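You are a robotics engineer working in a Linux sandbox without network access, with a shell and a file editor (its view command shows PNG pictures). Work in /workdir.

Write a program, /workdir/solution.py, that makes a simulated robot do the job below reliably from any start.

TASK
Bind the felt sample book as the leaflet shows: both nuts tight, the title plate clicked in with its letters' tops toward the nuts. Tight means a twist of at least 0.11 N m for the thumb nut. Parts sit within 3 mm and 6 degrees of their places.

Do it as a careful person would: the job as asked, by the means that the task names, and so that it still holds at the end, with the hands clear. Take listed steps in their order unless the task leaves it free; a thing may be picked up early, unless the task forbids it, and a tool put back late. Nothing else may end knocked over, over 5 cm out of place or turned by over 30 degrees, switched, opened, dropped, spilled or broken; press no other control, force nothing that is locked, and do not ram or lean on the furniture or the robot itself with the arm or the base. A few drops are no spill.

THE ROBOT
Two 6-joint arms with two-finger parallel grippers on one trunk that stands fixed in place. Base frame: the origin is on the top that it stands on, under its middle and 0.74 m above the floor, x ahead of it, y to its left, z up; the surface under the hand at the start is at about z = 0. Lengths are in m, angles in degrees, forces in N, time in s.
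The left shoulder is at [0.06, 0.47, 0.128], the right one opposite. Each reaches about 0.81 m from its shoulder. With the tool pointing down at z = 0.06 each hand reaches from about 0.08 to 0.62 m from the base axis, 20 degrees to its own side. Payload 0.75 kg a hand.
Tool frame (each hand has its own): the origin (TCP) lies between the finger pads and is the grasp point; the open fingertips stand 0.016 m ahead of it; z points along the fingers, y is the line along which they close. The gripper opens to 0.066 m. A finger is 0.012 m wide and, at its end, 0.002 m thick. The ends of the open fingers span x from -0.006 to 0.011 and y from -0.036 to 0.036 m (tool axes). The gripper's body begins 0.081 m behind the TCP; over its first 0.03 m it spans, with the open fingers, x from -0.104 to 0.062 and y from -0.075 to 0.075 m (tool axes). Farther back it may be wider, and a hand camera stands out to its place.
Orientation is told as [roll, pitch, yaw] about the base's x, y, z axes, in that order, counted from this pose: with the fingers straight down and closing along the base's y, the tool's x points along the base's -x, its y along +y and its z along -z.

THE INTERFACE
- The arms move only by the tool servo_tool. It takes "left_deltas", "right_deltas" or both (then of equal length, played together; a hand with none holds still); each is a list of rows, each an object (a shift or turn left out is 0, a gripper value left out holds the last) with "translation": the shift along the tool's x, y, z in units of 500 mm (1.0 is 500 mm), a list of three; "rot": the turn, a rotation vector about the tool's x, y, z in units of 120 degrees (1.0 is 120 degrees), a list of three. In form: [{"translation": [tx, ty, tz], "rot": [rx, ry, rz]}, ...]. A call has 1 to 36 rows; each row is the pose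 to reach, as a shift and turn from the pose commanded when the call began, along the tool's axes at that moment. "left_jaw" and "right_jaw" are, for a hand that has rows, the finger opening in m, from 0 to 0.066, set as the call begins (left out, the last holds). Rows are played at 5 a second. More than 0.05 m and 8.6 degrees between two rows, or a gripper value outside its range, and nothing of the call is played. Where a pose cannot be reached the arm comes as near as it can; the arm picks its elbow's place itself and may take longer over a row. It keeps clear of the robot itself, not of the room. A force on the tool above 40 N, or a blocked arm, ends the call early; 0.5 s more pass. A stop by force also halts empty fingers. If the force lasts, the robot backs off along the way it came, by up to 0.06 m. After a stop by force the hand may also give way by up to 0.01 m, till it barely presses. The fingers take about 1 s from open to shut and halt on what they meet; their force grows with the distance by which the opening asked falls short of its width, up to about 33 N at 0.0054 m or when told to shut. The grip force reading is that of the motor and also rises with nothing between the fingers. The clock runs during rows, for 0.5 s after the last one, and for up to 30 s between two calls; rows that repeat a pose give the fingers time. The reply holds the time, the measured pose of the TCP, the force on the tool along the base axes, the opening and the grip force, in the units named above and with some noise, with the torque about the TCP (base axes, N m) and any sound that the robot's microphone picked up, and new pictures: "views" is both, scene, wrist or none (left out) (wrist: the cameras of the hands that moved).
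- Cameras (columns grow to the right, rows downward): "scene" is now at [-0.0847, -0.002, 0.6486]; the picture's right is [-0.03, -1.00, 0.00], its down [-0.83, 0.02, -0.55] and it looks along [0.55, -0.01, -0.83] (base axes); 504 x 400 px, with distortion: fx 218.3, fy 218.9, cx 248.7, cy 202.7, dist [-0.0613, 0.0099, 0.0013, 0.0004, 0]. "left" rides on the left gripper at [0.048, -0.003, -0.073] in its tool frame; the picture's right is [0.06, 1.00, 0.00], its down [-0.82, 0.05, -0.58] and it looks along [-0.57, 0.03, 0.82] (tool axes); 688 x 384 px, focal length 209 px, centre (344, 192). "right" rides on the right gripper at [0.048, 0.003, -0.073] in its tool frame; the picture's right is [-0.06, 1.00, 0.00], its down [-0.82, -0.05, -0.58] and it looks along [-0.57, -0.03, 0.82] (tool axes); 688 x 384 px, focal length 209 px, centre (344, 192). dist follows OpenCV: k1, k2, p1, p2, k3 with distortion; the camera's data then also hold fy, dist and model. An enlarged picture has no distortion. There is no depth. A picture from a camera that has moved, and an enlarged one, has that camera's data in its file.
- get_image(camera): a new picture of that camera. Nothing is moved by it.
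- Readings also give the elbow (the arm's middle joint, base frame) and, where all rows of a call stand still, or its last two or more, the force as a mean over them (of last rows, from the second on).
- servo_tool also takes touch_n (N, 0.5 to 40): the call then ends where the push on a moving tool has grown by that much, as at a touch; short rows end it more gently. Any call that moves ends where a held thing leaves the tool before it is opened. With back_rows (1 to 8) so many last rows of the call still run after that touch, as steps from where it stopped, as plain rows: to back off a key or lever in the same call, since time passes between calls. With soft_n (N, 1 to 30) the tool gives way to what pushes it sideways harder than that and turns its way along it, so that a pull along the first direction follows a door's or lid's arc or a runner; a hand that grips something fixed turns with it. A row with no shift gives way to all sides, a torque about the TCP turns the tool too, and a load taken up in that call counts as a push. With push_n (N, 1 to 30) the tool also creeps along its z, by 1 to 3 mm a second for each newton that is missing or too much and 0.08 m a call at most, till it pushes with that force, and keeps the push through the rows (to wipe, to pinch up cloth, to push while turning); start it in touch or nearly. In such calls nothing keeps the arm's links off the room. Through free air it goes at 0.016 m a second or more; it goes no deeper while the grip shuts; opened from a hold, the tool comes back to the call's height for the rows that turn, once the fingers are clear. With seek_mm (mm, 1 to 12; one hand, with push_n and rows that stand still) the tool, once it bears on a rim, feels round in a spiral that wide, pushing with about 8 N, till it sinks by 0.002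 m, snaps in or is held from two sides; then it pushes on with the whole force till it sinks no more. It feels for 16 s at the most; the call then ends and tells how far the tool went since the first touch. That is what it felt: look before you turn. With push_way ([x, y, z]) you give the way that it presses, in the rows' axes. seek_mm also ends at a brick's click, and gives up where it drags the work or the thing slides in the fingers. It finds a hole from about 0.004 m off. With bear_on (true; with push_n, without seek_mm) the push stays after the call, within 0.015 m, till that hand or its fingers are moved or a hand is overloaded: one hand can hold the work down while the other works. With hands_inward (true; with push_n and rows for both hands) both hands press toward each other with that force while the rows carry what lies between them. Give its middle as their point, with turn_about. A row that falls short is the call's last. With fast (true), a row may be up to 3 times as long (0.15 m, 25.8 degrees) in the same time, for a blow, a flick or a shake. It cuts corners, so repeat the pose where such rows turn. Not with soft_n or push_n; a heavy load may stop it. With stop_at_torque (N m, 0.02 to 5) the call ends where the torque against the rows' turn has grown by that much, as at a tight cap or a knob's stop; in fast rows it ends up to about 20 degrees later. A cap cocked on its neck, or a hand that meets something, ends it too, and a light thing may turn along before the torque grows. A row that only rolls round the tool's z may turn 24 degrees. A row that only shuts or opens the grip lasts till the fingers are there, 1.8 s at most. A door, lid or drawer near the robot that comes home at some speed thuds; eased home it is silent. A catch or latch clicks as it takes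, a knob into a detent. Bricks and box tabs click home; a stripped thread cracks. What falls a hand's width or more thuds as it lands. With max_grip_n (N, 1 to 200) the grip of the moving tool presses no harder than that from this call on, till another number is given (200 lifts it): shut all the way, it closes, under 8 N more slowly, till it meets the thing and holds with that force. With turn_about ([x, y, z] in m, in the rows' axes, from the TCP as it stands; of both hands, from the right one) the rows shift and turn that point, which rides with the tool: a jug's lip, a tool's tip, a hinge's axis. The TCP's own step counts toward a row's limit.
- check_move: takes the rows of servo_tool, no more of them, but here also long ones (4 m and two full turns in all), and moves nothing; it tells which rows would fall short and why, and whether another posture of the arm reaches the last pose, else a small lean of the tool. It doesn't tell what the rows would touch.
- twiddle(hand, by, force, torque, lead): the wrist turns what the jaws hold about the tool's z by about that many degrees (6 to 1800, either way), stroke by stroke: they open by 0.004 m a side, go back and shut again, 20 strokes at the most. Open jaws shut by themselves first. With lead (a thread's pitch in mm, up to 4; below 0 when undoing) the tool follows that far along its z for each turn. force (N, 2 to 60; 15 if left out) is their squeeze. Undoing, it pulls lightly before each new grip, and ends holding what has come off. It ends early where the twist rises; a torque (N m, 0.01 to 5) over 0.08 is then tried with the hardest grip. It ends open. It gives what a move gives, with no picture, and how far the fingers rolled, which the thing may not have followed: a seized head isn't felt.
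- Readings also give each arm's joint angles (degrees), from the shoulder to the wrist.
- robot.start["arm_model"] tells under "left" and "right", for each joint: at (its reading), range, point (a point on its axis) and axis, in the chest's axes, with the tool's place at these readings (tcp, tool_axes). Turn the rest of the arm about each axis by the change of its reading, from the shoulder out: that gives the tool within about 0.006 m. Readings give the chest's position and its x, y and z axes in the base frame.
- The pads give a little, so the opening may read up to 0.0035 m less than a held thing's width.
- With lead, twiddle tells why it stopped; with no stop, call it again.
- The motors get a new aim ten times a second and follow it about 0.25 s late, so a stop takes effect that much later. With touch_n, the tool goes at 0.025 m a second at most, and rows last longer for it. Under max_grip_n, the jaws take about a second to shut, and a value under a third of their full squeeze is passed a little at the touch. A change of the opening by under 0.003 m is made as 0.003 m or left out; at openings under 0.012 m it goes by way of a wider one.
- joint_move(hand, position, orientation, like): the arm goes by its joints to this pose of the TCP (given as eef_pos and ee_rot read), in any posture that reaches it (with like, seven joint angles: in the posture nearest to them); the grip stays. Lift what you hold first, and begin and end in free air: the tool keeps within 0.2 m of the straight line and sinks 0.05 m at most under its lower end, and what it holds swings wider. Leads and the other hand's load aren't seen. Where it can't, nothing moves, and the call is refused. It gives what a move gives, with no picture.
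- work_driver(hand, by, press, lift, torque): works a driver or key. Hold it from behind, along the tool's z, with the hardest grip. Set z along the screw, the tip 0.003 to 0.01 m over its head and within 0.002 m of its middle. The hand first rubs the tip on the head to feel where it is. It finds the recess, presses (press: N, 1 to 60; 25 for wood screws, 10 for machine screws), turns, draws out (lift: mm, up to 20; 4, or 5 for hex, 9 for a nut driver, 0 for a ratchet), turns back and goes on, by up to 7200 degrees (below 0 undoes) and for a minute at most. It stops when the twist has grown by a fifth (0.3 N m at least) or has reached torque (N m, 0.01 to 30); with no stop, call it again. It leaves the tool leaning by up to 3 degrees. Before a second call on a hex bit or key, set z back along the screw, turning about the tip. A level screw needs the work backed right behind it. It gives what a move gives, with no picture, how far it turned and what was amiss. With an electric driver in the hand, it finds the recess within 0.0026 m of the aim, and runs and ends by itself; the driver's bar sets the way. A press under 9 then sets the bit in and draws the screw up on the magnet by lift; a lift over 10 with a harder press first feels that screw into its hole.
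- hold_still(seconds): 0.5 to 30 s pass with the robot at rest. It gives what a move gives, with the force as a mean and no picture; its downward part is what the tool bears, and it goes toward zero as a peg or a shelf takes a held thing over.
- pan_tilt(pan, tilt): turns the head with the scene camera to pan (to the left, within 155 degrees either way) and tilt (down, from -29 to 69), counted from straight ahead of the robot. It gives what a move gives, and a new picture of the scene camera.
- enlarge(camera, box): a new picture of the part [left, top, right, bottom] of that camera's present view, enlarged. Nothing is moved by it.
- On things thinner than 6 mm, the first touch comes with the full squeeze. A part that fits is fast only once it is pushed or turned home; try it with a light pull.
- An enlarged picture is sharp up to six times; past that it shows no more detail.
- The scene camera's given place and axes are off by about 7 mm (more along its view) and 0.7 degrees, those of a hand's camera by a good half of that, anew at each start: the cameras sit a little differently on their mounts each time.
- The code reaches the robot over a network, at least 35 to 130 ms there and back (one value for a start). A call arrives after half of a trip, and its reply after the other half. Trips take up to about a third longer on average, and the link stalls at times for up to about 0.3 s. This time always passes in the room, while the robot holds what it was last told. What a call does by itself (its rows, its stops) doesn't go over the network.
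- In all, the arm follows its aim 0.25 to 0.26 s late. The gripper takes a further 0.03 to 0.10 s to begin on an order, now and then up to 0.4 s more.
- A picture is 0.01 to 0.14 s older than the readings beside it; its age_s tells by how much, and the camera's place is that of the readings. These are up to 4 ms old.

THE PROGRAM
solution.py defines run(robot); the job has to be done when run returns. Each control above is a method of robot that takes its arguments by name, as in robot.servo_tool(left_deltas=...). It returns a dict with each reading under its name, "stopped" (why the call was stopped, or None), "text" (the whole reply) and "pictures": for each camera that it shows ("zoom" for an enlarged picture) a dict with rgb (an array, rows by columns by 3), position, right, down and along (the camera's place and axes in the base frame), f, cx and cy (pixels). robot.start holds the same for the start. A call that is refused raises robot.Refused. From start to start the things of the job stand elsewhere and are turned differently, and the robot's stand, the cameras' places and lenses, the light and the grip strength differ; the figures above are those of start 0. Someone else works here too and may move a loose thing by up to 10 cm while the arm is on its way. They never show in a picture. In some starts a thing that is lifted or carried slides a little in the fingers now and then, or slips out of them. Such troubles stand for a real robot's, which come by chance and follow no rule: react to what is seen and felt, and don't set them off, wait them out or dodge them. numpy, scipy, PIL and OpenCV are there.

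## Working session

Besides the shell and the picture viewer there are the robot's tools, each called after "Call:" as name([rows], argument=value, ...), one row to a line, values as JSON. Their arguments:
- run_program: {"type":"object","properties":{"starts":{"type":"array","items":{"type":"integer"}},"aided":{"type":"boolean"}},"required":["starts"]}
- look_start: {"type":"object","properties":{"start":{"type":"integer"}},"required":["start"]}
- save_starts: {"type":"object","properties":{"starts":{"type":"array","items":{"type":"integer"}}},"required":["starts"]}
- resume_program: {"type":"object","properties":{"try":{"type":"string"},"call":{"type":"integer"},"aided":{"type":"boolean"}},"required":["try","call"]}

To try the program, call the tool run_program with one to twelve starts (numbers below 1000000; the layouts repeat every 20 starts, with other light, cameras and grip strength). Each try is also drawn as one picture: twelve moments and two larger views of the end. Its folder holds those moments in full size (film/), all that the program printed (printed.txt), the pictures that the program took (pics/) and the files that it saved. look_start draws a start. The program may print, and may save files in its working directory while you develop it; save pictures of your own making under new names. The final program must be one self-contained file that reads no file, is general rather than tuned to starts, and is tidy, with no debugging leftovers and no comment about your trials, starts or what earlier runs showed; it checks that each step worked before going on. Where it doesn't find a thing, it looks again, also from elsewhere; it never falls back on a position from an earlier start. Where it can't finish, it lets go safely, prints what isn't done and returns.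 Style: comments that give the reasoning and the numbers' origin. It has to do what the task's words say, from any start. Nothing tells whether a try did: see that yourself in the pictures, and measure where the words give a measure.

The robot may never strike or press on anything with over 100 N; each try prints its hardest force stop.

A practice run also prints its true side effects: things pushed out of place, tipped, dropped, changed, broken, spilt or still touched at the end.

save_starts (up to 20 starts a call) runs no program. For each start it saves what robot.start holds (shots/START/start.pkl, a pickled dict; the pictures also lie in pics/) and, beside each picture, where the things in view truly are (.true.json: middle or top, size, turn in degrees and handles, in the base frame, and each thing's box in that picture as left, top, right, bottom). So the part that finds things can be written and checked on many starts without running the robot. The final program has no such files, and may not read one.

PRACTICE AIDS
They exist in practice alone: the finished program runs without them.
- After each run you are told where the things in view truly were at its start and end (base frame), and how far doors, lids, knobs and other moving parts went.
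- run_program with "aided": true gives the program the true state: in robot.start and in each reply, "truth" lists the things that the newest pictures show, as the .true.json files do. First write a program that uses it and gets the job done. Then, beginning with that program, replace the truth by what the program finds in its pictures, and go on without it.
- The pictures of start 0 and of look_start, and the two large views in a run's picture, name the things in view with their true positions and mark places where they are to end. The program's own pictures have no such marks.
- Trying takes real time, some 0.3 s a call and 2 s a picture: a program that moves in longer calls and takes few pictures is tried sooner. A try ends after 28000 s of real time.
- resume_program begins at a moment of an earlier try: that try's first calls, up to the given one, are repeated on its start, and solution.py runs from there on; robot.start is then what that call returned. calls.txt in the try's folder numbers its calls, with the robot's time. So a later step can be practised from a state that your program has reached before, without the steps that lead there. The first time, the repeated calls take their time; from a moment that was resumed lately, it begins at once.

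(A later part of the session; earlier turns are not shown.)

```bash
cd /workdir && cat src/a_vision.py
```

```text
import cv2
import numpy as np
from scipy.linalg import block_diag
from scipy.ndimage import gaussian_filter1d
from scipy.spatial import ConvexHull
from scipy.spatial.transform import Rotation

MM = 0.001
DEG = np.pi / 180
UP = np.array([0.0, 0.0, 1.0])


# ---------------------------------------------------------------- poses

def pose(rot=None, at=(0, 0, 0)):
    T = np.eye(4)
    if rot is not None:
        T[:3, :3] = rot
    T[:3, 3] = at
    return T


def turn(vector):
    return Rotation.from_rotvec(vector).as_matrix()


def turn_vector(rot):
    return Rotation.from_matrix(rot).as_rotvec()


def inverse(T):
    return pose(T[:3, :3].T, -T[:3, :3].T @ T[:3, 3])


def apply(T, points):
    return np.asarray(points) @ T[:3, :3].T + T[:3, 3]


def unit(v):
    return v / np.maximum(np.linalg.norm(v, axis=-1, keepdims=True), 1e-12)


def nudged(T, step):
    """T shifted by step[:3] and turned by step[3:] about its own origin (outer axes)."""
    return pose(turn(step[3:]) @ T[:3, :3], T[:3, 3] + step[:3])


def gap(goal, now):
    """The step for which nudged(now, step) is goal."""
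    return np.r_[goal[:3, 3] - now[:3, 3], turn_vector(goal[:3, :3] @ now[:3, :3].T)]


# ---------------------------------------------------------------- shapes

class Solid:
    """A convex piece of one colour, in mm; colour None only hides what is behind it.

    A flat piece may have upright holes, each given as (x, y, radius).
    """

    def __init__(self, corners, colour, edges=True, holes=()):
        self.corners = np.array(corners, float) * MM
        self.colour = None if colour is None else np.array(colour, float)
        self.holes = np.array(holes, float) * MM
        hull = ConvexHull(self.corners)
        self.planes, face = np.unique(hull.equations.round(7), axis=0, return_inverse=True)
        face = face.ravel()
        found = []  # each edge: its two corners and the two faces that meet in it
        for i, (triangle, neighbours) in enumerate(zip(hull.simplices, hull.neighbors)):
            for k, j in enumerate(neighbours):
                if edges and colour is not None and face[i] < face[j]:
                    found.append([*np.delete(triangle, k), face[i], face[j]])
        self.edges = np.array(found, int).reshape(-1, 4)


def ring(x, y, z, radius, sides):
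    angles = np.arange(sides) * 2 * np.pi / sides
    return np.c_[x + radius * np.cos(angles), y + radius * np.sin(angles), np.full(sides, z)]


def box(xs, ys, zs, colour, **more):
    return Solid([(x, y, z) for x in xs for y in ys for z in zs], colour, **more)


def drum(x, y, profile, colour, sides=16, **more):
    """An upright round piece; profile lists (radius, height)."""
    return Solid(np.vstack([ring(x, y, z, r, sides) for r, z in profile]), colour, **more)


def spread_of(shift, turning):
    """Covariance of a step, from standard deviations in mm and degrees (one each, or three)."""
    return np.diag(np.r_[np.broadcast_to(shift, 3) * MM, np.broadcast_to(turning, 3) * DEG] ** 2)


def turned_spread(spread, rot):
    both = block_diag(rot, rot)
    return both @ spread @ both.T


def at_least(spread, least):
    """The spread, widened wherever it is narrower than a diagonal one."""
    scale = np.sqrt(np.outer(np.diag(least), np.diag(least)))
    values, vectors = np.linalg.eigh(spread / scale)
    return (vectors * np.maximum(values, 1)) @ vectors.T * scale


class Thing:
    """Solids at a pose T that is known within `spread`. A thing that rides goes with the camera."""

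    def __init__(self, name, solids, T, spread=None, rides=False):
        self.name, self.solids, self.T, self.spread, self.rides = name, solids, T, spread, rides

    def shape(self):
        return np.vstack([solid.corners for solid in self.solids])

    def corners(self):
        return apply(self.T, self.shape())


# ---------------------------------------------------------------- pictures

OPPONENTS = np.array([[1, -1, 0], [0.55, 0.55, -1.1]], np.float32)


def tones(rgb):
    """Log brightness and two hue ratios. A shadow changes the first and leaves the others."""
    light = rgb.mean(-1, keepdims=True) + 20
    return np.concatenate([np.log(light), rgb @ OPPONENTS.T / light], -1)


class View:
    """A picture, its lens, and T, where the camera is believed to be (x right, y down)."""

    def __init__(self, picture, T):
        rgb = np.ascontiguousarray(picture["rgb"])
        self.f, self.centre = picture["f"], np.array([picture["cx"], picture["cy"]]) - 0.5
        if "dist" in picture:
            K = np.array([[self.f, 0, self.centre[0]], [0, picture["fy"], self.centre[1]], [0, 0, 1]])
            plain = np.array([[self.f, 0, self.centre[0]], [0, self.f, self.centre[1]], [0, 0, 1]])
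            rgb = cv2.undistort(rgb, K, np.array(picture["dist"], float), None, plain)
        self.rgb, self.T = rgb.astype(np.float32), T
        self.size = np.array(rgb.shape[1::-1])
        self.blurred = {}

    def tones(self, scale):
        if scale not in self.blurred:
            self.blurred[scale] = tones(cv2.GaussianBlur(self.rgb, (0, 0), 0.7 * scale))
        return self.blurred[scale]

    def project(self, points):
        local = apply(inverse(self.T), points)
        return local[..., :2] / np.maximum(local[..., 2:], 1e-6) * self.f + self.centre

    def rays(self, pixels):
        flat = (np.asarray(pixels, float) - self.centre) / self.f
        return np.concatenate([flat, np.ones_like(flat[..., :1])], -1) @ self.T[:3, :3].T

    def on_level(self, pixels, z):
        rays = self.rays(pixels)
        return self.T[:3, 3] + rays * (z - self.T[2, 3]) / rays[..., 2:]

    def blur(self, thing):
        """By how many pixels a thing's edges may be off."""
        size = np.linalg.norm(thing.corners() - thing.T[:3, 3], axis=1).mean()
        variance = np.linalg.eigvalsh(thing.spread[:3, :3] + thing.spread[3:, 3:] * size ** 2)[-1]
        return self.f * np.sqrt(variance) / np.linalg.norm(thing.T[:3, 3] - self.T[:3, 3])

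    def holds(self, pixels, margin=0):
        return np.all((pixels >= margin) & (pixels <= self.size - 1 - margin), axis=-1)


def camera_pose(picture):
    axes = np.column_stack([picture["right"], picture["down"], picture["along"]])
    return pose(Rotation.from_matrix(axes).as_matrix(), picture["position"])


def sample(image, pixels):
    flat = np.asarray(pixels, np.float32).reshape(-1, 2)
    rows = -(-len(flat) // 1000)
    padded = np.zeros((rows * 1000, 2), np.float32)
    padded[:len(flat)] = flat
    out = cv2.remap(image, padded.reshape(rows, 1000, 2), None, cv2.INTER_LINEAR,
                    borderMode=cv2.BORDER_REPLICATE)
    return out.reshape(rows * 1000, -1)[:len(flat)].reshape(*np.shape(pixels)[:-1], -1)


def render(view, things, pixels):
    """Colour, depth and index of the thing that the model shows at these pixels.

    The colour is NaN where it is unknown: on the robot and beyond the model.
    """
    shape = pixels.shape[:-1]
    pixels = pixels.reshape(-1, 2)
    rays = view.rays(pixels)
    depth = np.full(len(rays), np.inf)
    colour = np.full((len(rays), 3), np.nan)
    owner = np.full(len(rays), -1)
    u, v = pixels.T.copy()
    for index, thing in enumerate(things):
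        to_camera = inverse(view.T) @ thing.T
        eye = apply(inverse(thing.T), view.T[:3, 3])
        for solid in thing.solids:
            local = apply(to_camera, solid.corners)
            if local[:, 2].max() < 0.005:
                continue
            flat = local[:, :2] / np.maximum(local[:, 2:], 1e-4) * view.f + view.centre
            low, high = flat.min(0), flat.max(0)
            near = np.flatnonzero((u >= low[0]) & (u <= high[0]) & (v >= low[1]) & (v <= high[1]))
            if not len(near):
                continue
            normals = solid.planes[:, :3] @ thing.T[:3, :3].T
            slope = rays[near] @ normals.T
            with np.errstate(divide="ignore", invalid="ignore"):
                t = -(solid.planes[:, :3] @ eye + solid.planes[:, 3]) / slope
            entries = np.where(slope < 0, t, -np.inf)
            face = entries.argmax(1)
            enter = entries.max(1)
            leave = np.where(slope > 0, t, np.inf).min(1)
            hit = (enter < leave) & (enter > 0) & (enter < depth[near])
            # Light comes from above: upright faces show about two thirds as bright.
            shade = 0.65 + 0.35 * np.clip(normals[face, 2], 0, 1)
            for x, y, radius in solid.holes:
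                way = (rays[near] @ thing.T[:3, :3])[:, :2]
                enters, leaves = (np.linalg.norm(eye[:2] + way * d[:, None] - [x, y], axis=1) < radius
                                  for d in (enter, leave))
                hit &= ~(enters & leaves)
                shade[enters], enter[enters] = 0.4, leave[enters]
            near = near[hit]
            depth[near], owner[near] = enter[hit], index
            colour[near] = np.nan if solid.colour is None else shade[hit, None] * solid.colour
    return colour.reshape(*shape, 3), depth.reshape(shape), owner.reshape(shape)


def outline(view, thing, spacing):
    """Points on the outlines of a thing's solids, their edges' directions (its own axes), and weights."""
    eye = apply(inverse(thing.T), view.T[:3, 3])
    starts, ends, tags = [], [], []
    for number, solid in enumerate(thing.solids):
        facing = solid.planes[:, :3] @ eye + solid.planes[:, 3] > 0
        edges = solid.edges[facing[solid.edges[:, 2]] != facing[solid.edges[:, 3]]]
        starts.append(solid.corners[edges[:, 0]])
        ends.append(solid.corners[edges[:, 1]])
        tags.append(np.c_[np.full(len(edges), number), edges[:, :2]])
    starts, ends, tags = np.concatenate(starts), np.concatenate(ends), np.concatenate(tags)
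    # Cut every edge into 1 mm bits, then keep one bit for each `spacing` pixels.
    counts = np.ceil(np.linalg.norm(ends - starts, axis=1) / MM).astype(int)
    edge = np.repeat(np.arange(len(counts)), counts)
    share = (np.arange(len(edge)) - np.repeat(np.cumsum(counts) - counts, counts) + 0.5) / counts[edge]
    bit = (ends - starts)[edge] / counts[edge, None]
    points = starts[edge] + share[:, None] * (ends - starts)[edge]
    pixels = view.project(apply(thing.T, points))
    length = np.linalg.norm(view.project(apply(thing.T, points + bit)) - pixels, axis=1)
    length = np.where(view.holds(pixels, 2), np.minimum(length, spacing), 0)
    keep = np.diff(np.floor(np.cumsum(length) / spacing), prepend=0) > 0
    return points[keep], unit(bit[keep]), np.c_[tags[edge], share][keep]


class Edges:
    """The model's edges, looked for in a picture.

    Across each edge the model's colour profile is slid along the picture's, so that
    neighbouring edges and side faces are allowed for. Steps are scale / 2 pixels, and
    score holds the correlation for up to reach * scale pixels either way.
    """

    def __init__(self, view, things, wanted, scale, reach):
        self.view, self.step, self.slide = view, scale / 2, int(2 * reach)
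        parts = [(things[i].T, i, *outline(view, things[i], 3.5 + 1.5 * scale)) for i in wanted]
        index = np.concatenate([np.full(len(p), i) for _, i, p, _, _ in parts])
        tags = np.concatenate([p for _, _, _, _, p in parts])
        world = np.concatenate([apply(T, p) for T, _, p, _, _ in parts])
        ahead = np.concatenate([apply(T, p + d * 1e-4) for T, _, p, d, _ in parts])
        pixels = view.project(world)
        tangent = unit(view.project(ahead) - pixels)
        normal = tangent[:, ::-1] * [1, -1]

        def across(steps, sideways=0.0):
            return (pixels + sideways * tangent)[:, None] + steps[:, None] * normal[:, None]

        half = 8
        steps = (np.arange(-half, half) + 0.5) * self.step
        # The two profiles beside a point differ at corners, where an edge has no one normal.
        colour = render(view, things, np.stack([across(steps, -1.2), across(steps, 1.2)]))[0]
        depth = render(view, things, across(np.array([-0.02, 0.02])))[1].min(1)
        model = tones(colour.mean(0))
        jump = model[:, half] - model[:, half - 1]
        use = (np.isfinite(model).all((1, 2)) & view.holds(across(steps[[0, -1]])).all(1)
               & (depth > apply(inverse(view.T), world)[:, 2] - 0.7 * MM)
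               & (np.abs(colour[0] - colour[1]).max(2).mean(1) < 6)
               & (np.linalg.norm(jump, axis=1) > 0.12))
        pixels, tangent, normal, jump = pixels[use], tangent[use], normal[use], jump[use]
        self.index, self.points, self.tags = index[use], world[use], tags[use]
        self.pixels, self.normal = pixels, normal
        self.score = np.zeros((len(pixels), 2 * self.slide + 1))
        if not len(pixels):
            return
        # Where the hue changes, brightness gets little say, as shadows lie beside most parts.
        say = np.ones_like(jump)[:, None]
        say[:, 0, 0] = np.clip(1.1 - 3 * np.linalg.norm(jump[:, 1:], axis=1), 0.3, 1)
        model = tones(gaussian_filter1d(colour.mean(0)[use], 1.9, axis=1, mode="nearest"))
        model = np.diff(model, axis=1) * say
        steps = (np.arange(-half - self.slide, half + self.slide) + 0.5) * self.step
        seen = np.mean([sample(view.tones(scale), across(steps, s)) for s in (-1.5, 0, 1.5)], axis=0)
        window = np.hanning(2 * half + 1)[1:-1]
        seen = np.lib.stride_tricks.sliding_window_view(np.diff(seen, axis=1) * say, len(window), axis=1)
        power = np.einsum("nwc,nwc,w->n", model, model, window)[:, None]
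        # The added power keeps faint grain from correlating as well as a real edge.
        self.score = np.einsum("nscw,nwc,w->ns", seen, model, window) / np.sqrt(
            power * (np.einsum("nscw,nscw,w->ns", seen, seen, window) + 0.04 * power))

    def slopes(self, about):
        """How far each edge moves across itself (pixels) for a step of its thing about a point."""
        local = apply(inverse(self.view.T), self.points)
        flat = local[:, :2] / local[:, 2:]
        shift = np.c_[self.normal, -np.sum(self.normal * flat, axis=1)] * self.view.f / local[:, 2:]
        shift = shift @ self.view.T[:3, :3].T
        return np.c_[shift, np.cross(self.points - about, shift)]

    def vote(self, slopes, mean, spread):
        """The step, from a normal prior, that most edges agree with (cross-entropy search)."""
        random = np.random.default_rng(0)
        gain = np.pad(np.clip(self.score - 0.5, 0, None), ((0, 0), (1, 1)))
        rows = np.arange(len(gain))
        stiffness = np.linalg.inv(spread)
        best, cloud = mean[None], spread
        for count in (1500, 500, 500, 300, 300, 300):
            tries = best[random.integers(len(best), size=count)]
            tries = np.vstack([best, tries + random.standard_normal((count, 6)) @ np.linalg.cholesky(cloud).T])
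            columns = np.rint(tries @ slopes.T / self.step).astype(int) + self.slide + 1
            worth = gain[rows, columns.clip(0, gain.shape[1] - 1)].sum(1)
            worth -= 0.5 * np.einsum("ni,ij,nj->n", tries - mean, stiffness, tries - mean)
            best = tries[np.argsort(-worth)[:25]]
            cloud = 0.4 * np.cov(best.T) + 0.1 * cloud
        return best[0]

    def peaks(self, expected):
        """Each edge's offset (pixels) and correlation at its best peak near the expected offset."""
        offsets = np.arange(-self.slide, self.slide + 1) * self.step
        near = self.score - ((offsets - expected[:, None]) / (12 * self.step)) ** 2
        inner = self.score[:, 1:-1]
        summit = (inner >= self.score[:, :-2]) & (inner >= self.score[:, 2:])
        best = np.where(summit, near[:, 1:-1], -9).argmax(1) + 1
        rows = np.arange(len(best))
        before, peak, after = (self.score[rows, best + k] for k in (-1, 0, 1))
        fine = np.clip(0.5 * (after - before) / np.maximum(2 * peak - before - after, 1e-6), -1, 1)
        return offsets[best] + fine * self.step, np.where(summit[rows, best - 1], peak, 0)


def fit(view, things, free, levels, camera=None, marks=()):
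    """Move the free things, and the camera if its spread is given, onto the picture's edges.

    marks are things that stay put and tell where the camera is. levels lists (scale, reach)
    from coarse to fine. Returns the last edges, with how well each was met, and the
    covariance that is left (the camera's block first).
    """
    blocks = ([] if camera is None else [view]) + free
    stiffness = np.linalg.inv(block_diag(*[camera if b is view else b.spread for b in blocks]))
    believed = [b.T.copy() for b in blocks]
    rides = np.array([t.rides for t in things])
    wanted = [i for i, t in enumerate(things) if t in free or t in marks]
    for scale, reach in levels:
        edges = Edges(view, things, wanted, scale, reach)
        slopes = np.hstack([edges.slopes(b.T[:3, 3]) * (
            rides[edges.index] - 1.0 if b is view else edges.index == things.index(b))[:, None] for b in blocks])
        mean = np.concatenate([gap(T, b.T) for T, b in zip(believed, blocks)])
        wide = len(blocks) == 1 and reach > 4
        step = edges.vote(slopes, mean, np.linalg.inv(stiffness)) if wide else 0 * mean
        for k in range(8):
            if k % 3 == 0:
                offsets, peak = edges.peaks(slopes @ step)
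            miss = offsets - slopes @ step
            noise = scale * max(0.4, 0.7 ** k * reach / 4)
            # Neighbouring points share their errors, so four of them count as one.
            weight = np.clip((peak - 0.55) / 0.25, 0, 1) / (1 + (miss / noise / 2) ** 2) ** 2 / noise ** 2 / 4
            information = slopes.T @ (slopes * weight[:, None]) + stiffness
            step = np.linalg.solve(information, slopes.T @ (weight * offsets) + stiffness @ mean)
        before = view.T
        for b, own in zip(blocks, step.reshape(-1, 6)):
            b.T = nudged(b.T, own)
        carry = view.T @ inverse(before)
        believed = [carry @ T if b is not view and b.rides else T for T, b in zip(believed, blocks)]
        for thing in things:
            if thing.rides:
                thing.T = carry @ thing.T
    edges.miss, edges.peak, edges.offsets = offsets - slopes @ step, peak, offsets
    edges.met = (peak > 0.7) & (np.abs(edges.miss) < 1.2 * scale)
    return edges, np.linalg.inv(information)


def coarse_levels(blur):
    """The levels that catch edges lying off by a standard deviation of `blur` pixels."""
    scale = np.clip(blur / 4, 1, 6)
    return [] if blur < 2 else [(scale, 10)] + [(scale / 2, 4)] * int(scale > 2)


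def level_pose(at, yaw=0.0):
    return pose(turn(UP * yaw), at)


def from_above(centre, pixel, side):
    """An empty, square view straight down on a point from far up, x to the right."""
    return View({"rgb": np.zeros((side, side, 3)), "f": 5 / pixel, "cx": side / 2, "cy": side / 2},
                pose(np.diag([1.0, -1.0, -1.0]), centre + 5 * UP))


def all_pixels(view):
    return np.stack(np.meshgrid(*map(np.arange, view.size)), -1).astype(float)


def unlike(seen, colour):
    """How badly tones match a colour, up to 9. Brightness counts least, as shadows change it."""
    return np.minimum(np.sum(((seen - tones(colour)) / [0.35, 0.13, 0.2]) ** 2, axis=-1), 9)


def likely_places(view, others, part, near, allowed):
    """Where the part, laid flat, would explain the picture better than the other things do.

    Gives up to three (point that its middle is seen against, yaw), the best first.
    """
    pixel = 1.5 * MM
    ground = from_above(near, pixel, 340)
    points = ground.on_level(all_pixels(ground), near[2])
    pixels = view.project(points)
    expected = render(view, others, pixels)[0]
    usable = view.holds(pixels) & np.isfinite(expected[..., 0]) & allowed(points)
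    seen = sample(view.rgb, pixels) + 1
    if not usable.any():
        return []
    seen = tones(seen * np.median((expected / seen)[usable], axis=0))  # takes out exposure and colour cast
    misfit = np.nan_to_num(unlike(seen, expected))
    sketch = from_above(part.middle, pixel, 101)
    pattern = render(sketch, [Thing("", part.solids, np.eye(4))], all_pixels(sketch))[0]
    colours = np.unique([solid.colour for solid in part.solids], axis=0)
    gains = [((misfit - unlike(seen, colour)) * usable).astype(np.float32) for colour in colours]
    masks = [np.isclose(pattern, colour, atol=1).all(-1).astype(np.float32) for colour in colours]
    yaws = np.arange(0, 360, part.yaw_step)
    scores = np.array([sum(cv2.filter2D(gain, -1, cv2.warpAffine(mask, turning, mask.shape))
                           for gain, mask in zip(gains, masks))
                       for turning in (cv2.getRotationMatrix2D(tuple(sketch.centre), yaw, 1) for yaw in yaws.tolist())])
    best, found = scores.max(0) / np.sum(masks) * allowed(points), []
    while len(found) < 3 and best.max() > 1.2:
        row, column = np.unravel_index(best.argmax(), best.shape)
        found.append((points[row, column], yaws[scores[:, row, column].argmax()] * DEG, best.max()))
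        best[np.linalg.norm(points - points[row, column], axis=-1) < 0.8 * part.width] = 0
    return found


def ways_to_lie(view, others, part, place, yaw):
    """The poses in which the part could rest where it is seen, each as (worth, pose, spread)."""
    own = part.shape() - part.middle
    footprint = view.project(place + own @ turn(UP * yaw).T)
    behind = view.T[2, 3] + view.rays(footprint)[:, 2] * render(view, others, footprint)[1]
    floors = np.unique(np.percentile(np.clip(behind, 0, 0.05), [10, 90], method="nearest").round(3))
    ways = []
    for tilt, spread in part.postures:
        rot = turn(UP * yaw) @ turn(tilt)
        for floor in floors:
            at = view.on_level(view.project(place), floor - (own @ rot[2]).min())
            ways.append((0, pose(rot, at - rot @ part.middle), spread))
    return ways


def weigh(view, others, part, ways):
    """Fit each way to a picture. Edges that are met add to its worth and missed ones take from it."""
    weighed = []
    for worth, T, spread in ways:
        trial = Thing(part.name, part.solids, T, spread)
        edges, after = fit(view, others + [trial], [trial], coarse_levels(view.blur(trial)) + [(1.5, 3), (1, 3)])
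        # The next picture's camera is itself some millimetres off.
        weighed.append((worth + 2 * edges.met.sum() - len(edges.met), trial.T,
                        np.diag(np.minimum(np.diag(spread), np.diag(after + spread_of(2, 3))))))
    weighed.sort(key=lambda way: -way[0])
    return [way for way in weighed if way[0] > weighed[0][0] - 25]


def clearance(one, other):
    """A lower bound for the distance between two things, from their solids' face planes."""
    between = inverse(one.T) @ other.T

    def beyond(solid, corners):
        return (corners @ solid.planes[:, :3].T + solid.planes[:, 3]).min(0).max()
    return min(max(beyond(a, apply(between, b.corners)), beyond(b, apply(inverse(between), a.corners)))
               for a in one.solids for b in other.solids)
```

```bash
cd /workdir && cat src/b_kit.py
```

```text
# ---------------------------------------------------------------- the kit
# Sizes (mm) and colours were measured in close pictures of the kit. The board's axes:
# x away from the robot, y to the left, origin on the table under its middle. A part with
# holes has its origin on its underside, midway between the holes.

TABLE, BOARD, RIM, WOOD = (130, 130, 126), (78, 78, 76), (42, 38, 36), (108, 82, 54)
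CARD, STRIP, BRASS, BLACK = (132, 131, 124), (96, 76, 52), (105, 76, 16), (20, 20, 20)
FELTS = {"green": (34, 82, 34), "blue": (28, 50, 112), "red": (112, 28, 26),
         "yellow": (140, 108, 18), "pink": (130, 72, 86)}  # in the leaflet's order
LEAF_PLACES = [(-72, 175), (108, -175), (108, 175), (-72, -175), (18, 175)]
COVER_PLACE = (18, -175)
SPACER_PLACES = [(-90, 335), (-90, -335), (90, 335), (0, -335), (0, 335)]
HOLES = [(0, 40, 3), (0, -40, 3)]
BOARD_TOP, RAIL_TOP, POST_TOP = 12 * MM, 20 * MM, 42 * MM  # the posts from the back's underside
RESTING = spread_of([0.3, 0.3, 0.15], [0.1, 0.1, 0.15])  # how far a thing at rest may be off


class Part(Thing):
    """A thing to be handled: gripped across `width` at `middle`, it adds `rise` to the stack."""

    yaw_step = 4
    postures = [(np.zeros(3), spread_of([3, 3, 1], [1, 1, 3]))] + [
        (np.array([x, y, 0]) * DEG, spread_of(5, [6, 10, 4])) for x in (0, -14, 14) for y in (0, -25, 25)]

    def __init__(self, name, solids, T, middle, width, rise):
        super().__init__(name, solids, T, RESTING)
        self.middle, self.width, self.rise = np.array(middle) * MM, width * MM, rise * MM


class Nut(Part):
    yaw_step = 360
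    postures = [(np.zeros(3), spread_of([3, 3, 0.2], 0.2)), (np.array([np.pi, 0, 0]), spread_of([3, 3, 0.2], 0.2))] + [
        (np.array([np.cos(way), np.sin(way), 0]) * tilt * DEG, spread_of([3, 3, 1], 12))
        for tilt in (90, 45, 135) for way in np.arange(10) * np.pi / 5]

    def __init__(self):
        super().__init__("thumb nut", nut_solids(), None, (0, 0, 8.1), 18, 13)


def board_solids():
    solids = [box((-600, 600), (-900, 900), (-10, 0), TABLE, edges=False),
              box((-140, 140), (-415, 415), (0, 12), RIM),
              box((-136, 136), (-415, 415), (11, 12.5), BOARD),
              box((141, 400), (-260, 260), (0, 0.5), 0.6 * np.array(TABLE), edges=False)]  # in the leaflet's shade
    for s in (-1, 1):
        for x, y in SPACER_PLACES:
            solids.append(box((x - 14, x + 14), (y + s * 46, y + s * 54), (12, 20), WOOD))
        for x, y in LEAF_PLACES + [COVER_PLACE]:
            solids.append(box((x - 34.5, x - 8.5), (y + s * 41, y + s * 49), (12, 20), WOOD))
        solids.append(box((86, 114), (s * 12, s * 20), (12, 20), WOOD))
        solids.append(drum(35, s * 40, [(2, 12), (2, 19)], 0.8 * np.array(WOOD), sides=12))
        for t in (-1, 1):  # the corners of the nest
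            solids.append(box((t * 28.3 - 60, t * 36 - 60), (s * 55.7, s * 77), (12, 15), WOOD))
            solids.append(box((t * 14.7 - 60, t * 36 - 60), (s * 69.3, s * 77), (12, 15), WOOD))
    return solids


def leaflet_solids():
    return [Solid([(x, y, z) for x, z in ((162, 0), (172, 0), (358, 266), (348, 266)) for y in (-230, 230)],
                  TABLE, edges=False)]


def leaf_solids(number, felt):
    return [box((-44, 8), (-57, 65), (0, 1.9), CARD, holes=HOLES),
            box((-41, -11), (-53, 61), (1.5, 4.4), felt),
            box((8 - 10.4 * number, -2.4 - 10.4 * number), (-68, -57), (0, 2), felt, edges=False)]


def cover_solids():
    frame = [box((-27 + s * 10.3, -27 + s * 12.2), (-28.2, 36.2), (2, 5.1), BRASS) for s in (-1, 1)]
    frame += [box((-39.2, -14.8), (4 + s * 30.4, 4 + s * 32.2), (2, 5.1), BRASS) for s in (-1, 1)]
    return [box((-44, 8), (-57, 65), (0, 3), (20, 54, 52), holes=HOLES)] + frame


def back_solids():
    posts = [drum(0, y, [(2.5, 4), (2.5, 40.9), (1.6, 42)], BRASS) for _, y, _ in HOLES]
    return [box((-46, 10), (-69, 69), (0, 4.8), (34, 36, 42))] + posts


def nut_solids():
    """The knurled head, the collar under it, and the bore's two dark mouths."""
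    return [drum(0, 0, [(5.9, 3), (8.9, 4.4), (8.9, 12.2), (7.7, 13)], BRASS, sides=24), drum(0, 0, [(5.9, 0), (5.9, 4.5)], BRASS),
            *[drum(0, 0, [(2.7, z - 0.03), (2.7, z + 0.03)], (30, 22, 8)) for z in (0, 13)]]


def finger_solids(opening):
    """The fingers, from the middle of their ends: true to shape for 20 mm, masked beyond."""
    solids = []
    for s in (-1, 1):
        def level(z, xs, ys):
            return [(x, s * (opening / MM / 2 + y), z) for x in xs for y in ys]
        solids += [Solid(level(0, (-2.55, 7.55), (0, 1.55)) + level(-20, (-10.1, 11.3), (2.1, 10.6)), BLACK),
                   Solid(level(-15, (-9, 11), (1, 9)) + level(-80, (-38, 24), (5, 42)), None),
                   Solid(level(-58, (-20, 27), (16, 110)) + level(-85, (-20, 27), (16, 110)), None)]
    return solids


def hand_solids(narrow, wide):
    """The room that the hand takes while its fingers go between two openings, with 1.5 mm to spare."""
    solids = [box((-104, 62), (-75, 75), (-127, -97), None), box((-45, 45), (-45, 45), (-230, -127), None),
              box((28, 67), (-25, 25), (-110, -76), None)]  # body, wrist and camera
    for s in (-1, 1):
        def level(z, xs, thickness):
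            return [(x, s * y, z) for x in xs for y in (narrow / MM / 2, wide / MM / 2 + thickness)]
        solids += [Solid(level(0, (-4, 9), 3) + level(-20, (-11.5, 13), 12), None),
                   Solid(level(-20, (-11.5, 13), 12) + level(-85, (-38, 27), 43), None)]
    return solids


class Kit:
    """Everything on the board, where it is believed to be."""

    def __init__(self, T):
        def at(x, y, z=RAIL_TOP / MM):
            return T @ pose(at=np.array([x, y, z]) * MM)
        self.board = Thing("board", board_solids(), T)
        self.leaflet = Thing("leaflet", leaflet_solids(), T)
        self.back = Part("back cover", back_solids(), at(-42, 0, 12), (-18, 0, 0), 56, 5)
        self.pages = []  # bottom to top, as the leaflet shows them
        for number, (colour, felt) in enumerate(FELTS.items()):
            self.pages += [
                Part(f"{colour} leaf", leaf_solids(number, felt), at(*LEAF_PLACES[number]), (-18, 0, 0), 52, 2),
                Part(f"spacer {number + 1}", [box((-8.1, 8.1), (-57, 57), (0, 2.8), STRIP, holes=HOLES)],
                     at(*SPACER_PLACES[number]), (0, 0, 0), 16, 3)]
        self.cover = Part("front cover", cover_solids(), at(*COVER_PLACE), (-18, 0, 0), 52, 3)
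        self.pages.append(self.cover)
        self.plate = Part("title plate", [box((-10, 10), (-30, 30), (0, 5.7), (135, 135, 132))],
                          at(100, 0), (0, 0, 0), 20, 6)
        self.nuts = [Nut(), Nut()]  # they lie anywhere

    def things(self):
        return [t for t in (self.board, self.leaflet, self.back, *self.pages, self.plate, *self.nuts) if t.T is not None]

    def within(self, points):
        """The space where parts are sought: the board and the table around it, up to the leaflet."""
        local = apply(inverse(self.board.T), points)
        return (local[..., 0] > -0.26) & (local[..., 0] < 0.172) & (np.abs(local[..., 1]) < 0.5)
```

```bash
cd /workdir && cat src/c_arm.py
```

```text
# ---------------------------------------------------------------- an arm

JOINTS = [0, 1, 3, 4, 5, 6]  # the third of the seven readings is no joint
TIPS = pose(at=(0, 0, 16 * MM))  # "tool" below is the middle of the finger ends, 16 mm past the TCP
FINGERS_DOWN = np.diag([-1.0, 1.0, -1.0])
SUBSETS = [np.flatnonzero([k >> j & 1 for j in range(6)]) for k in range(1, 64)]

# What lies between an arm's readings and the truth, as standard deviations: the arm's
# stand, its joints' zeros, their flex per metre of lever, the camera's turn on its mount,
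# and a rest that changes with the posture.
STAND, ZEROS, FLEX, MOUNT, REST = slice(0, 6), slice(6, 12), slice(12, 18), slice(18, 21), slice(21, 27)
REST_SPREAD = spread_of(0.9, 0.14)
ERROR_SPREAD = block_diag(spread_of([14, 12, 1.5], [0.2, 0.2, 1]),
                          np.diag((np.array([1.5, 1, 1, 3, 2.5, 3, 0.1, 2, 2, 2, 2, 0.1]) * DEG) ** 2),
                          np.eye(3) * (0.5 * DEG) ** 2, REST_SPREAD)

# Measured in free air: a joint hangs below its command by SAG per metre of lever, and friction
# holds it STICKING + GRINDING * lever short of there. It lands within about SCATTER.
SAG = np.array([0, 2.05, 1.6, 0, 0, 0]) * DEG
STICKING = np.array([0.2, 0.15, 0.2, 0.16, 0.2, 0.17]) * DEG
GRINDING = np.array([0, 1.4, 1.0, 0, 0, 0]) * DEG
SCATTER = 0.17 * DEG


class Arm:
    """One arm. Poses are true ones: its pictures teach it how far off its readings are."""

    def __init__(self, robot, side):
        self.robot, self.side, self.sign = robot, side, 1 if side == "left" else -1
        start, model = robot.start, robot.start["arm_model"][side]
        chest = pose(np.transpose(start["chest axes"]), start["chest position"])
        self.home = np.array(model["at"])[JOINTS] * DEG
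        self.limits = np.array(model["range"])[JOINTS] * DEG
        self.points = apply(chest, np.array(model["point"])[JOINTS])
        self.axes = unit(np.array(model["axis"])[JOINTS] @ chest[:3, :3].T)
        self.end = chest @ pose(np.transpose(model["tool_axes"]), model["tcp"])
        self.end[:3, :3] = turn(turn_vector(self.end[:3, :3]))
        self.errors, self.spread = np.zeros(len(ERROR_SPREAD)), ERROR_SPREAD.copy()
        self.trim = np.zeros((2, 6))  # learnt extra lead for each joint, going down and going up
        self.held = self.grip = None
        self.read(start)
        self.looked_from = self.aim = self.easy = self.q
        self.sent = self.chain(self.q)[0]
        self.field = View(start["pictures"][side], camera_pose(start["pictures"][side]))
        self.mount = inverse(self.sent) @ self.field.T
        self.eye = inverse(TIPS) @ self.mount

    def chain(self, q):
        """The TCP as the robot reads it at these joint angles, and its Jacobian."""
        moved, axes, points = np.eye(4), np.empty((6, 3)), np.empty((6, 3))
        for j, rot in enumerate(turn(self.axes * (q - self.home)[:, None])):
            axes[j], points[j] = moved[:3, :3] @ self.axes[j], apply(moved, self.points[j])
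            moved = moved @ pose(rot, self.points[j] - rot @ self.points[j])
        T = moved @ self.end
        return T, np.vstack([np.cross(axes, T[:3, 3] - points).T, axes.T])

    def read(self, reply):
        self.reply, self.opening = reply, reply[f"{self.side}_opening"]
        self.q = np.array(reply[f"{self.side}_joint angles"])[JOINTS] * DEG
        rot = Rotation.from_euler("xyz", reply[f"{self.side}_ee_rot"], degrees=True).as_matrix()
        self.refine(pose(rot @ FINGERS_DOWN, reply[f"{self.side}_eef_pos"]), 1)

    def refine(self, tcp, trust):
        """The joints read to 0.1 degree only; the TCP's reading refines them about fivefold."""
        T, jacobian = self.chain(self.q)
        weight = 1 / leeway_of(1, 1)
        self.q = self.q + np.linalg.lstsq(np.vstack([jacobian * weight[:, None], np.eye(6) * trust / DEG]),
                                          np.r_[gap(tcp, T) * weight, np.zeros(6)], rcond=None)[0]

    def picture(self, around=None):
        """A picture from the hand, enlarged up to threefold around the points if any are given."""
        if around is None:
            picture = self.robot.get_image(camera=self.side)["pictures"][self.side]
        else:
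            self.field.T, size = self.camera(), self.field.size
            pixels = self.field.project(around)
            half = size / 2 * np.clip(np.max((np.ptp(pixels, axis=0) + 30) / size), 1 / 3, 1)
            middle = np.clip((pixels.min(0) + pixels.max(0)) / 2, half, size - half)
            box = np.r_[middle - half, middle + half].round().astype(int).tolist()
            picture = self.robot.enlarge(camera=self.side, box=box)["pictures"]["zoom"]
        self.refine(camera_pose(picture) @ inverse(self.mount), 0.1)  # a joint may have slipped meanwhile
        return picture

    def tool(self, q=None, errors=None):
        q, errors = self.q if q is None else q, self.errors if errors is None else errors
        bent = q + errors[ZEROS] + errors[FLEX] * self.chain(q)[1][2]
        return nudged(nudged(np.eye(4), errors[STAND]) @ self.chain(bent)[0] @ TIPS, errors[REST])

    def camera(self, errors=None):
        errors = self.errors if errors is None else errors
        return self.tool(errors=errors) @ pose(turn(errors[MOUNT])) @ self.eye

    def camera_doubt(self):
        """How the camera's pose depends on the errors, and its spread before a new picture."""
        keep = np.ones(len(self.errors))
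        keep[REST] = np.exp(-np.linalg.norm(self.q - self.looked_from) / (40 * DEG) - 0.01)
        self.errors, self.spread, self.looked_from = self.errors * keep, self.spread * np.outer(keep, keep), self.q
        self.spread[REST, REST] += REST_SPREAD * (1 - keep[-1] ** 2)
        now = self.camera()
        slopes = np.column_stack([gap(self.camera(self.errors + 1e-6 * e), now) / 1e-6 for e in np.eye(len(keep))])
        return slopes, slopes @ self.spread @ slopes.T + spread_of(0.05, 0.02)

    def learn(self, slopes, before, seen_from, after):
        """A Kalman update from where a picture turned out to be taken."""
        gain = self.spread @ slopes.T @ np.linalg.inv(before)
        self.errors = self.errors + gain @ gap(seen_from, self.camera())
        self.spread = self.spread - gain @ (before - after) @ gain.T

    def slopes(self, q, point):
        """The Jacobian of a point that moves with the tool."""
        T, jacobian = self.chain(q + self.errors[ZEROS])
        jacobian[:3] += np.cross(jacobian[3:].T, point - T[:3, 3]).T
        return jacobian

    def solve(self, goal, q):
        """Joint angles near q that bring the tool to goal, or None if that is out of easy reach."""
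        for _ in range(25):
            T = self.tool(q)
            step = np.linalg.lstsq(self.slopes(q, T[:3, 3]), gap(goal, T), rcond=1e-4)[0]
            q = q + step / max(1, np.abs(step).max() / 0.3)
            if np.abs(step).max() < 1e-4:
                inside = np.all((q > self.limits[:, 0] + 4 * DEG) & (q < self.limits[:, 1] - 4 * DEG))
                return q if inside and q[2] > STRETCHED else None
        return None

    def command(self, q, way):
        """What to ask of the joints so that they get to q, moving each the given way (-1 to 1)."""
        lever = -self.chain(q)[1][2]
        lead = STICKING + GRINDING * np.abs(lever) + np.where(way > 0, self.trim[1], self.trim[0])
        return q - SAG * lever + way * lead + (1 - np.abs(way)) * (self.trim[1] - self.trim[0]) / 2

    def play(self, aims, jaw=None, **options):
        """Send joint commands as rows. Rows count from the last commanded pose, so that is tracked."""
        for first in range(0, len(aims), 36):
            poses = [self.chain(aim)[0] for aim in aims[first:first + 36]]
            steps = [inverse(self.sent) @ T for T in poses]
            options[f"{self.side}_deltas"] = [
                {"translation": (D[:3, 3] / 0.5).tolist(), "rot": (turn_vector(D[:3, :3]) / (120 * DEG)).tolist()}
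                for D in steps]
            if jaw is not None:
                options[f"{self.side}_jaw"] = float(jaw)
            self.read(self.robot.servo_tool(**options))
            self.sent, self.aim = poses[-1], aims[first + len(poses) - 1]
            if self.reply["stopped"]:
                self.sent, self.aim = self.chain(self.q)[0], self.q  # a stop leaves the command where the arm is
                break
        return self.reply

    def hold(self, rows=1, jaw=None, **options):
        return self.play([self.aim] * rows, jaw, **options)

    def back_off(self, distance, jaw=None):
        """Straight up from wherever the robot's own skills or stops have left the command."""
        rise = self.tool()[:3, :3].T @ UP * distance / 0.5
        rows = [{"translation": (rise * k / 4).tolist()} for k in range(1, 5)]
        options = {} if jaw is None else {f"{self.side}_jaw": float(jaw)}
        self.read(self.robot.servo_tool(**{f"{self.side}_deltas": rows}, **options))
        self.resync()

    def resync(self):
        """A joint move is the one way to give the commanded pose outright; this one stays in place."""
        self.aim = self.command(self.q, np.zeros(6))
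        self.sent = self.chain(self.aim)[0]
        angles = Rotation.from_matrix(self.sent[:3, :3] @ FINGERS_DOWN).as_euler("xyz", degrees=True)
        self.read(self.robot.joint_move(hand=self.side, position=self.sent[:3, 3].tolist(),
                                        orientation=angles.tolist()))

    def follow(self, path, touching=False, **options):
        """Lead the joints along a path, then ease off to where friction holds them best."""
        start, goal = self.q, path[-1]
        way = np.clip(np.diff([start, *path], axis=0) / (0.08 * DEG), -1, 1)
        aims = [self.command(q, w) for q, w in zip(path, way)]
        idle = np.all(np.array(path) == start, axis=0)
        aims = [np.where(idle, self.aim, aim) for aim in aims + aims[-1:] + [self.command(goal, 0 * goal)]]
        self.play(aims, **options)
        if not touching and not self.reply["stopped"]:
            for j in np.flatnonzero(np.abs(way[-1]) == 1):
                up = int(way[-1, j] > 0)
                self.trim[up, j] = np.clip(self.trim[up, j] + 0.3 * (goal - self.q)[j] * way[-1, j],
                                           -STICKING[j], 2 * STICKING[j] + 0.5 * GRINDING[j])
        return self.reply

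    def move(self, *goals, pace=25 * MM, **options):
        """Straight lines through the goals, at most `pace` and 6 degrees a row."""
        path, now = [self.q], self.tool()
        for goal in goals:
            step = gap(goal, now)
            count = int(max(np.linalg.norm(step[:3]) / pace, np.linalg.norm(step[3:]) / (6 * DEG))) + 1
            for k in range(1, count + 1):
                path.append(self.solve(nudged(now, step * k / count), path[-1]))
                if path[-1] is None:
                    raise Setback(f"the {self.side} arm cannot reach {goal[:3, 3].round(3)}")
            now = goal
        return self.follow(path[1:], **options)

    def nudge(self, goal, frame, leeway, **options):
        """One small step of tool @ frame toward goal, by the joints that leave the least error.

        Every joint that moves adds its scatter, so the long levers stay still where they can.
        """
        now = self.tool() @ frame
        slopes, miss = self.slopes(self.q, now[:3, 3]) / leeway[:, None], gap(goal, now) / leeway
        best = None
        for subset in SUBSETS:
            part = slopes[:, subset]
            step = np.linalg.solve(part.T @ part + np.eye(len(subset)) / (4 * DEG) ** 2, part.T @ miss)
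            cost = np.sum((part @ step - miss) ** 2) + np.sum(part ** 2) * SCATTER ** 2
            if best is None or cost < best[0]:
                best = cost, subset, step
        q = self.q.copy()
        q[best[1]] += best[2]
        return self.follow([q], **options)

    def settle(self, goal, frame, leeway, tries=12, **options):
        """Nudge until within the leeway (shifts and turns about the base's axes).

        A tilt gets twice its leeway, as mending it takes the joints that scatter most.
        """
        for _ in range(tries):
            if np.all(np.abs(gap(goal, self.tool() @ frame)) < leeway * [1, 1, 1, 2, 2, 1]):
                return True
            self.nudge(goal, frame, leeway, **options)
        return False


STRETCHED = 32 * DEG  # the elbow's reading when the wrist is at 0.596 of the 0.606 m it can reach


class Setback(Exception):
    """A step did not work out."""


def leeway_of(shift, turning):
    return np.sqrt(np.diag(spread_of(shift, turning)))
```

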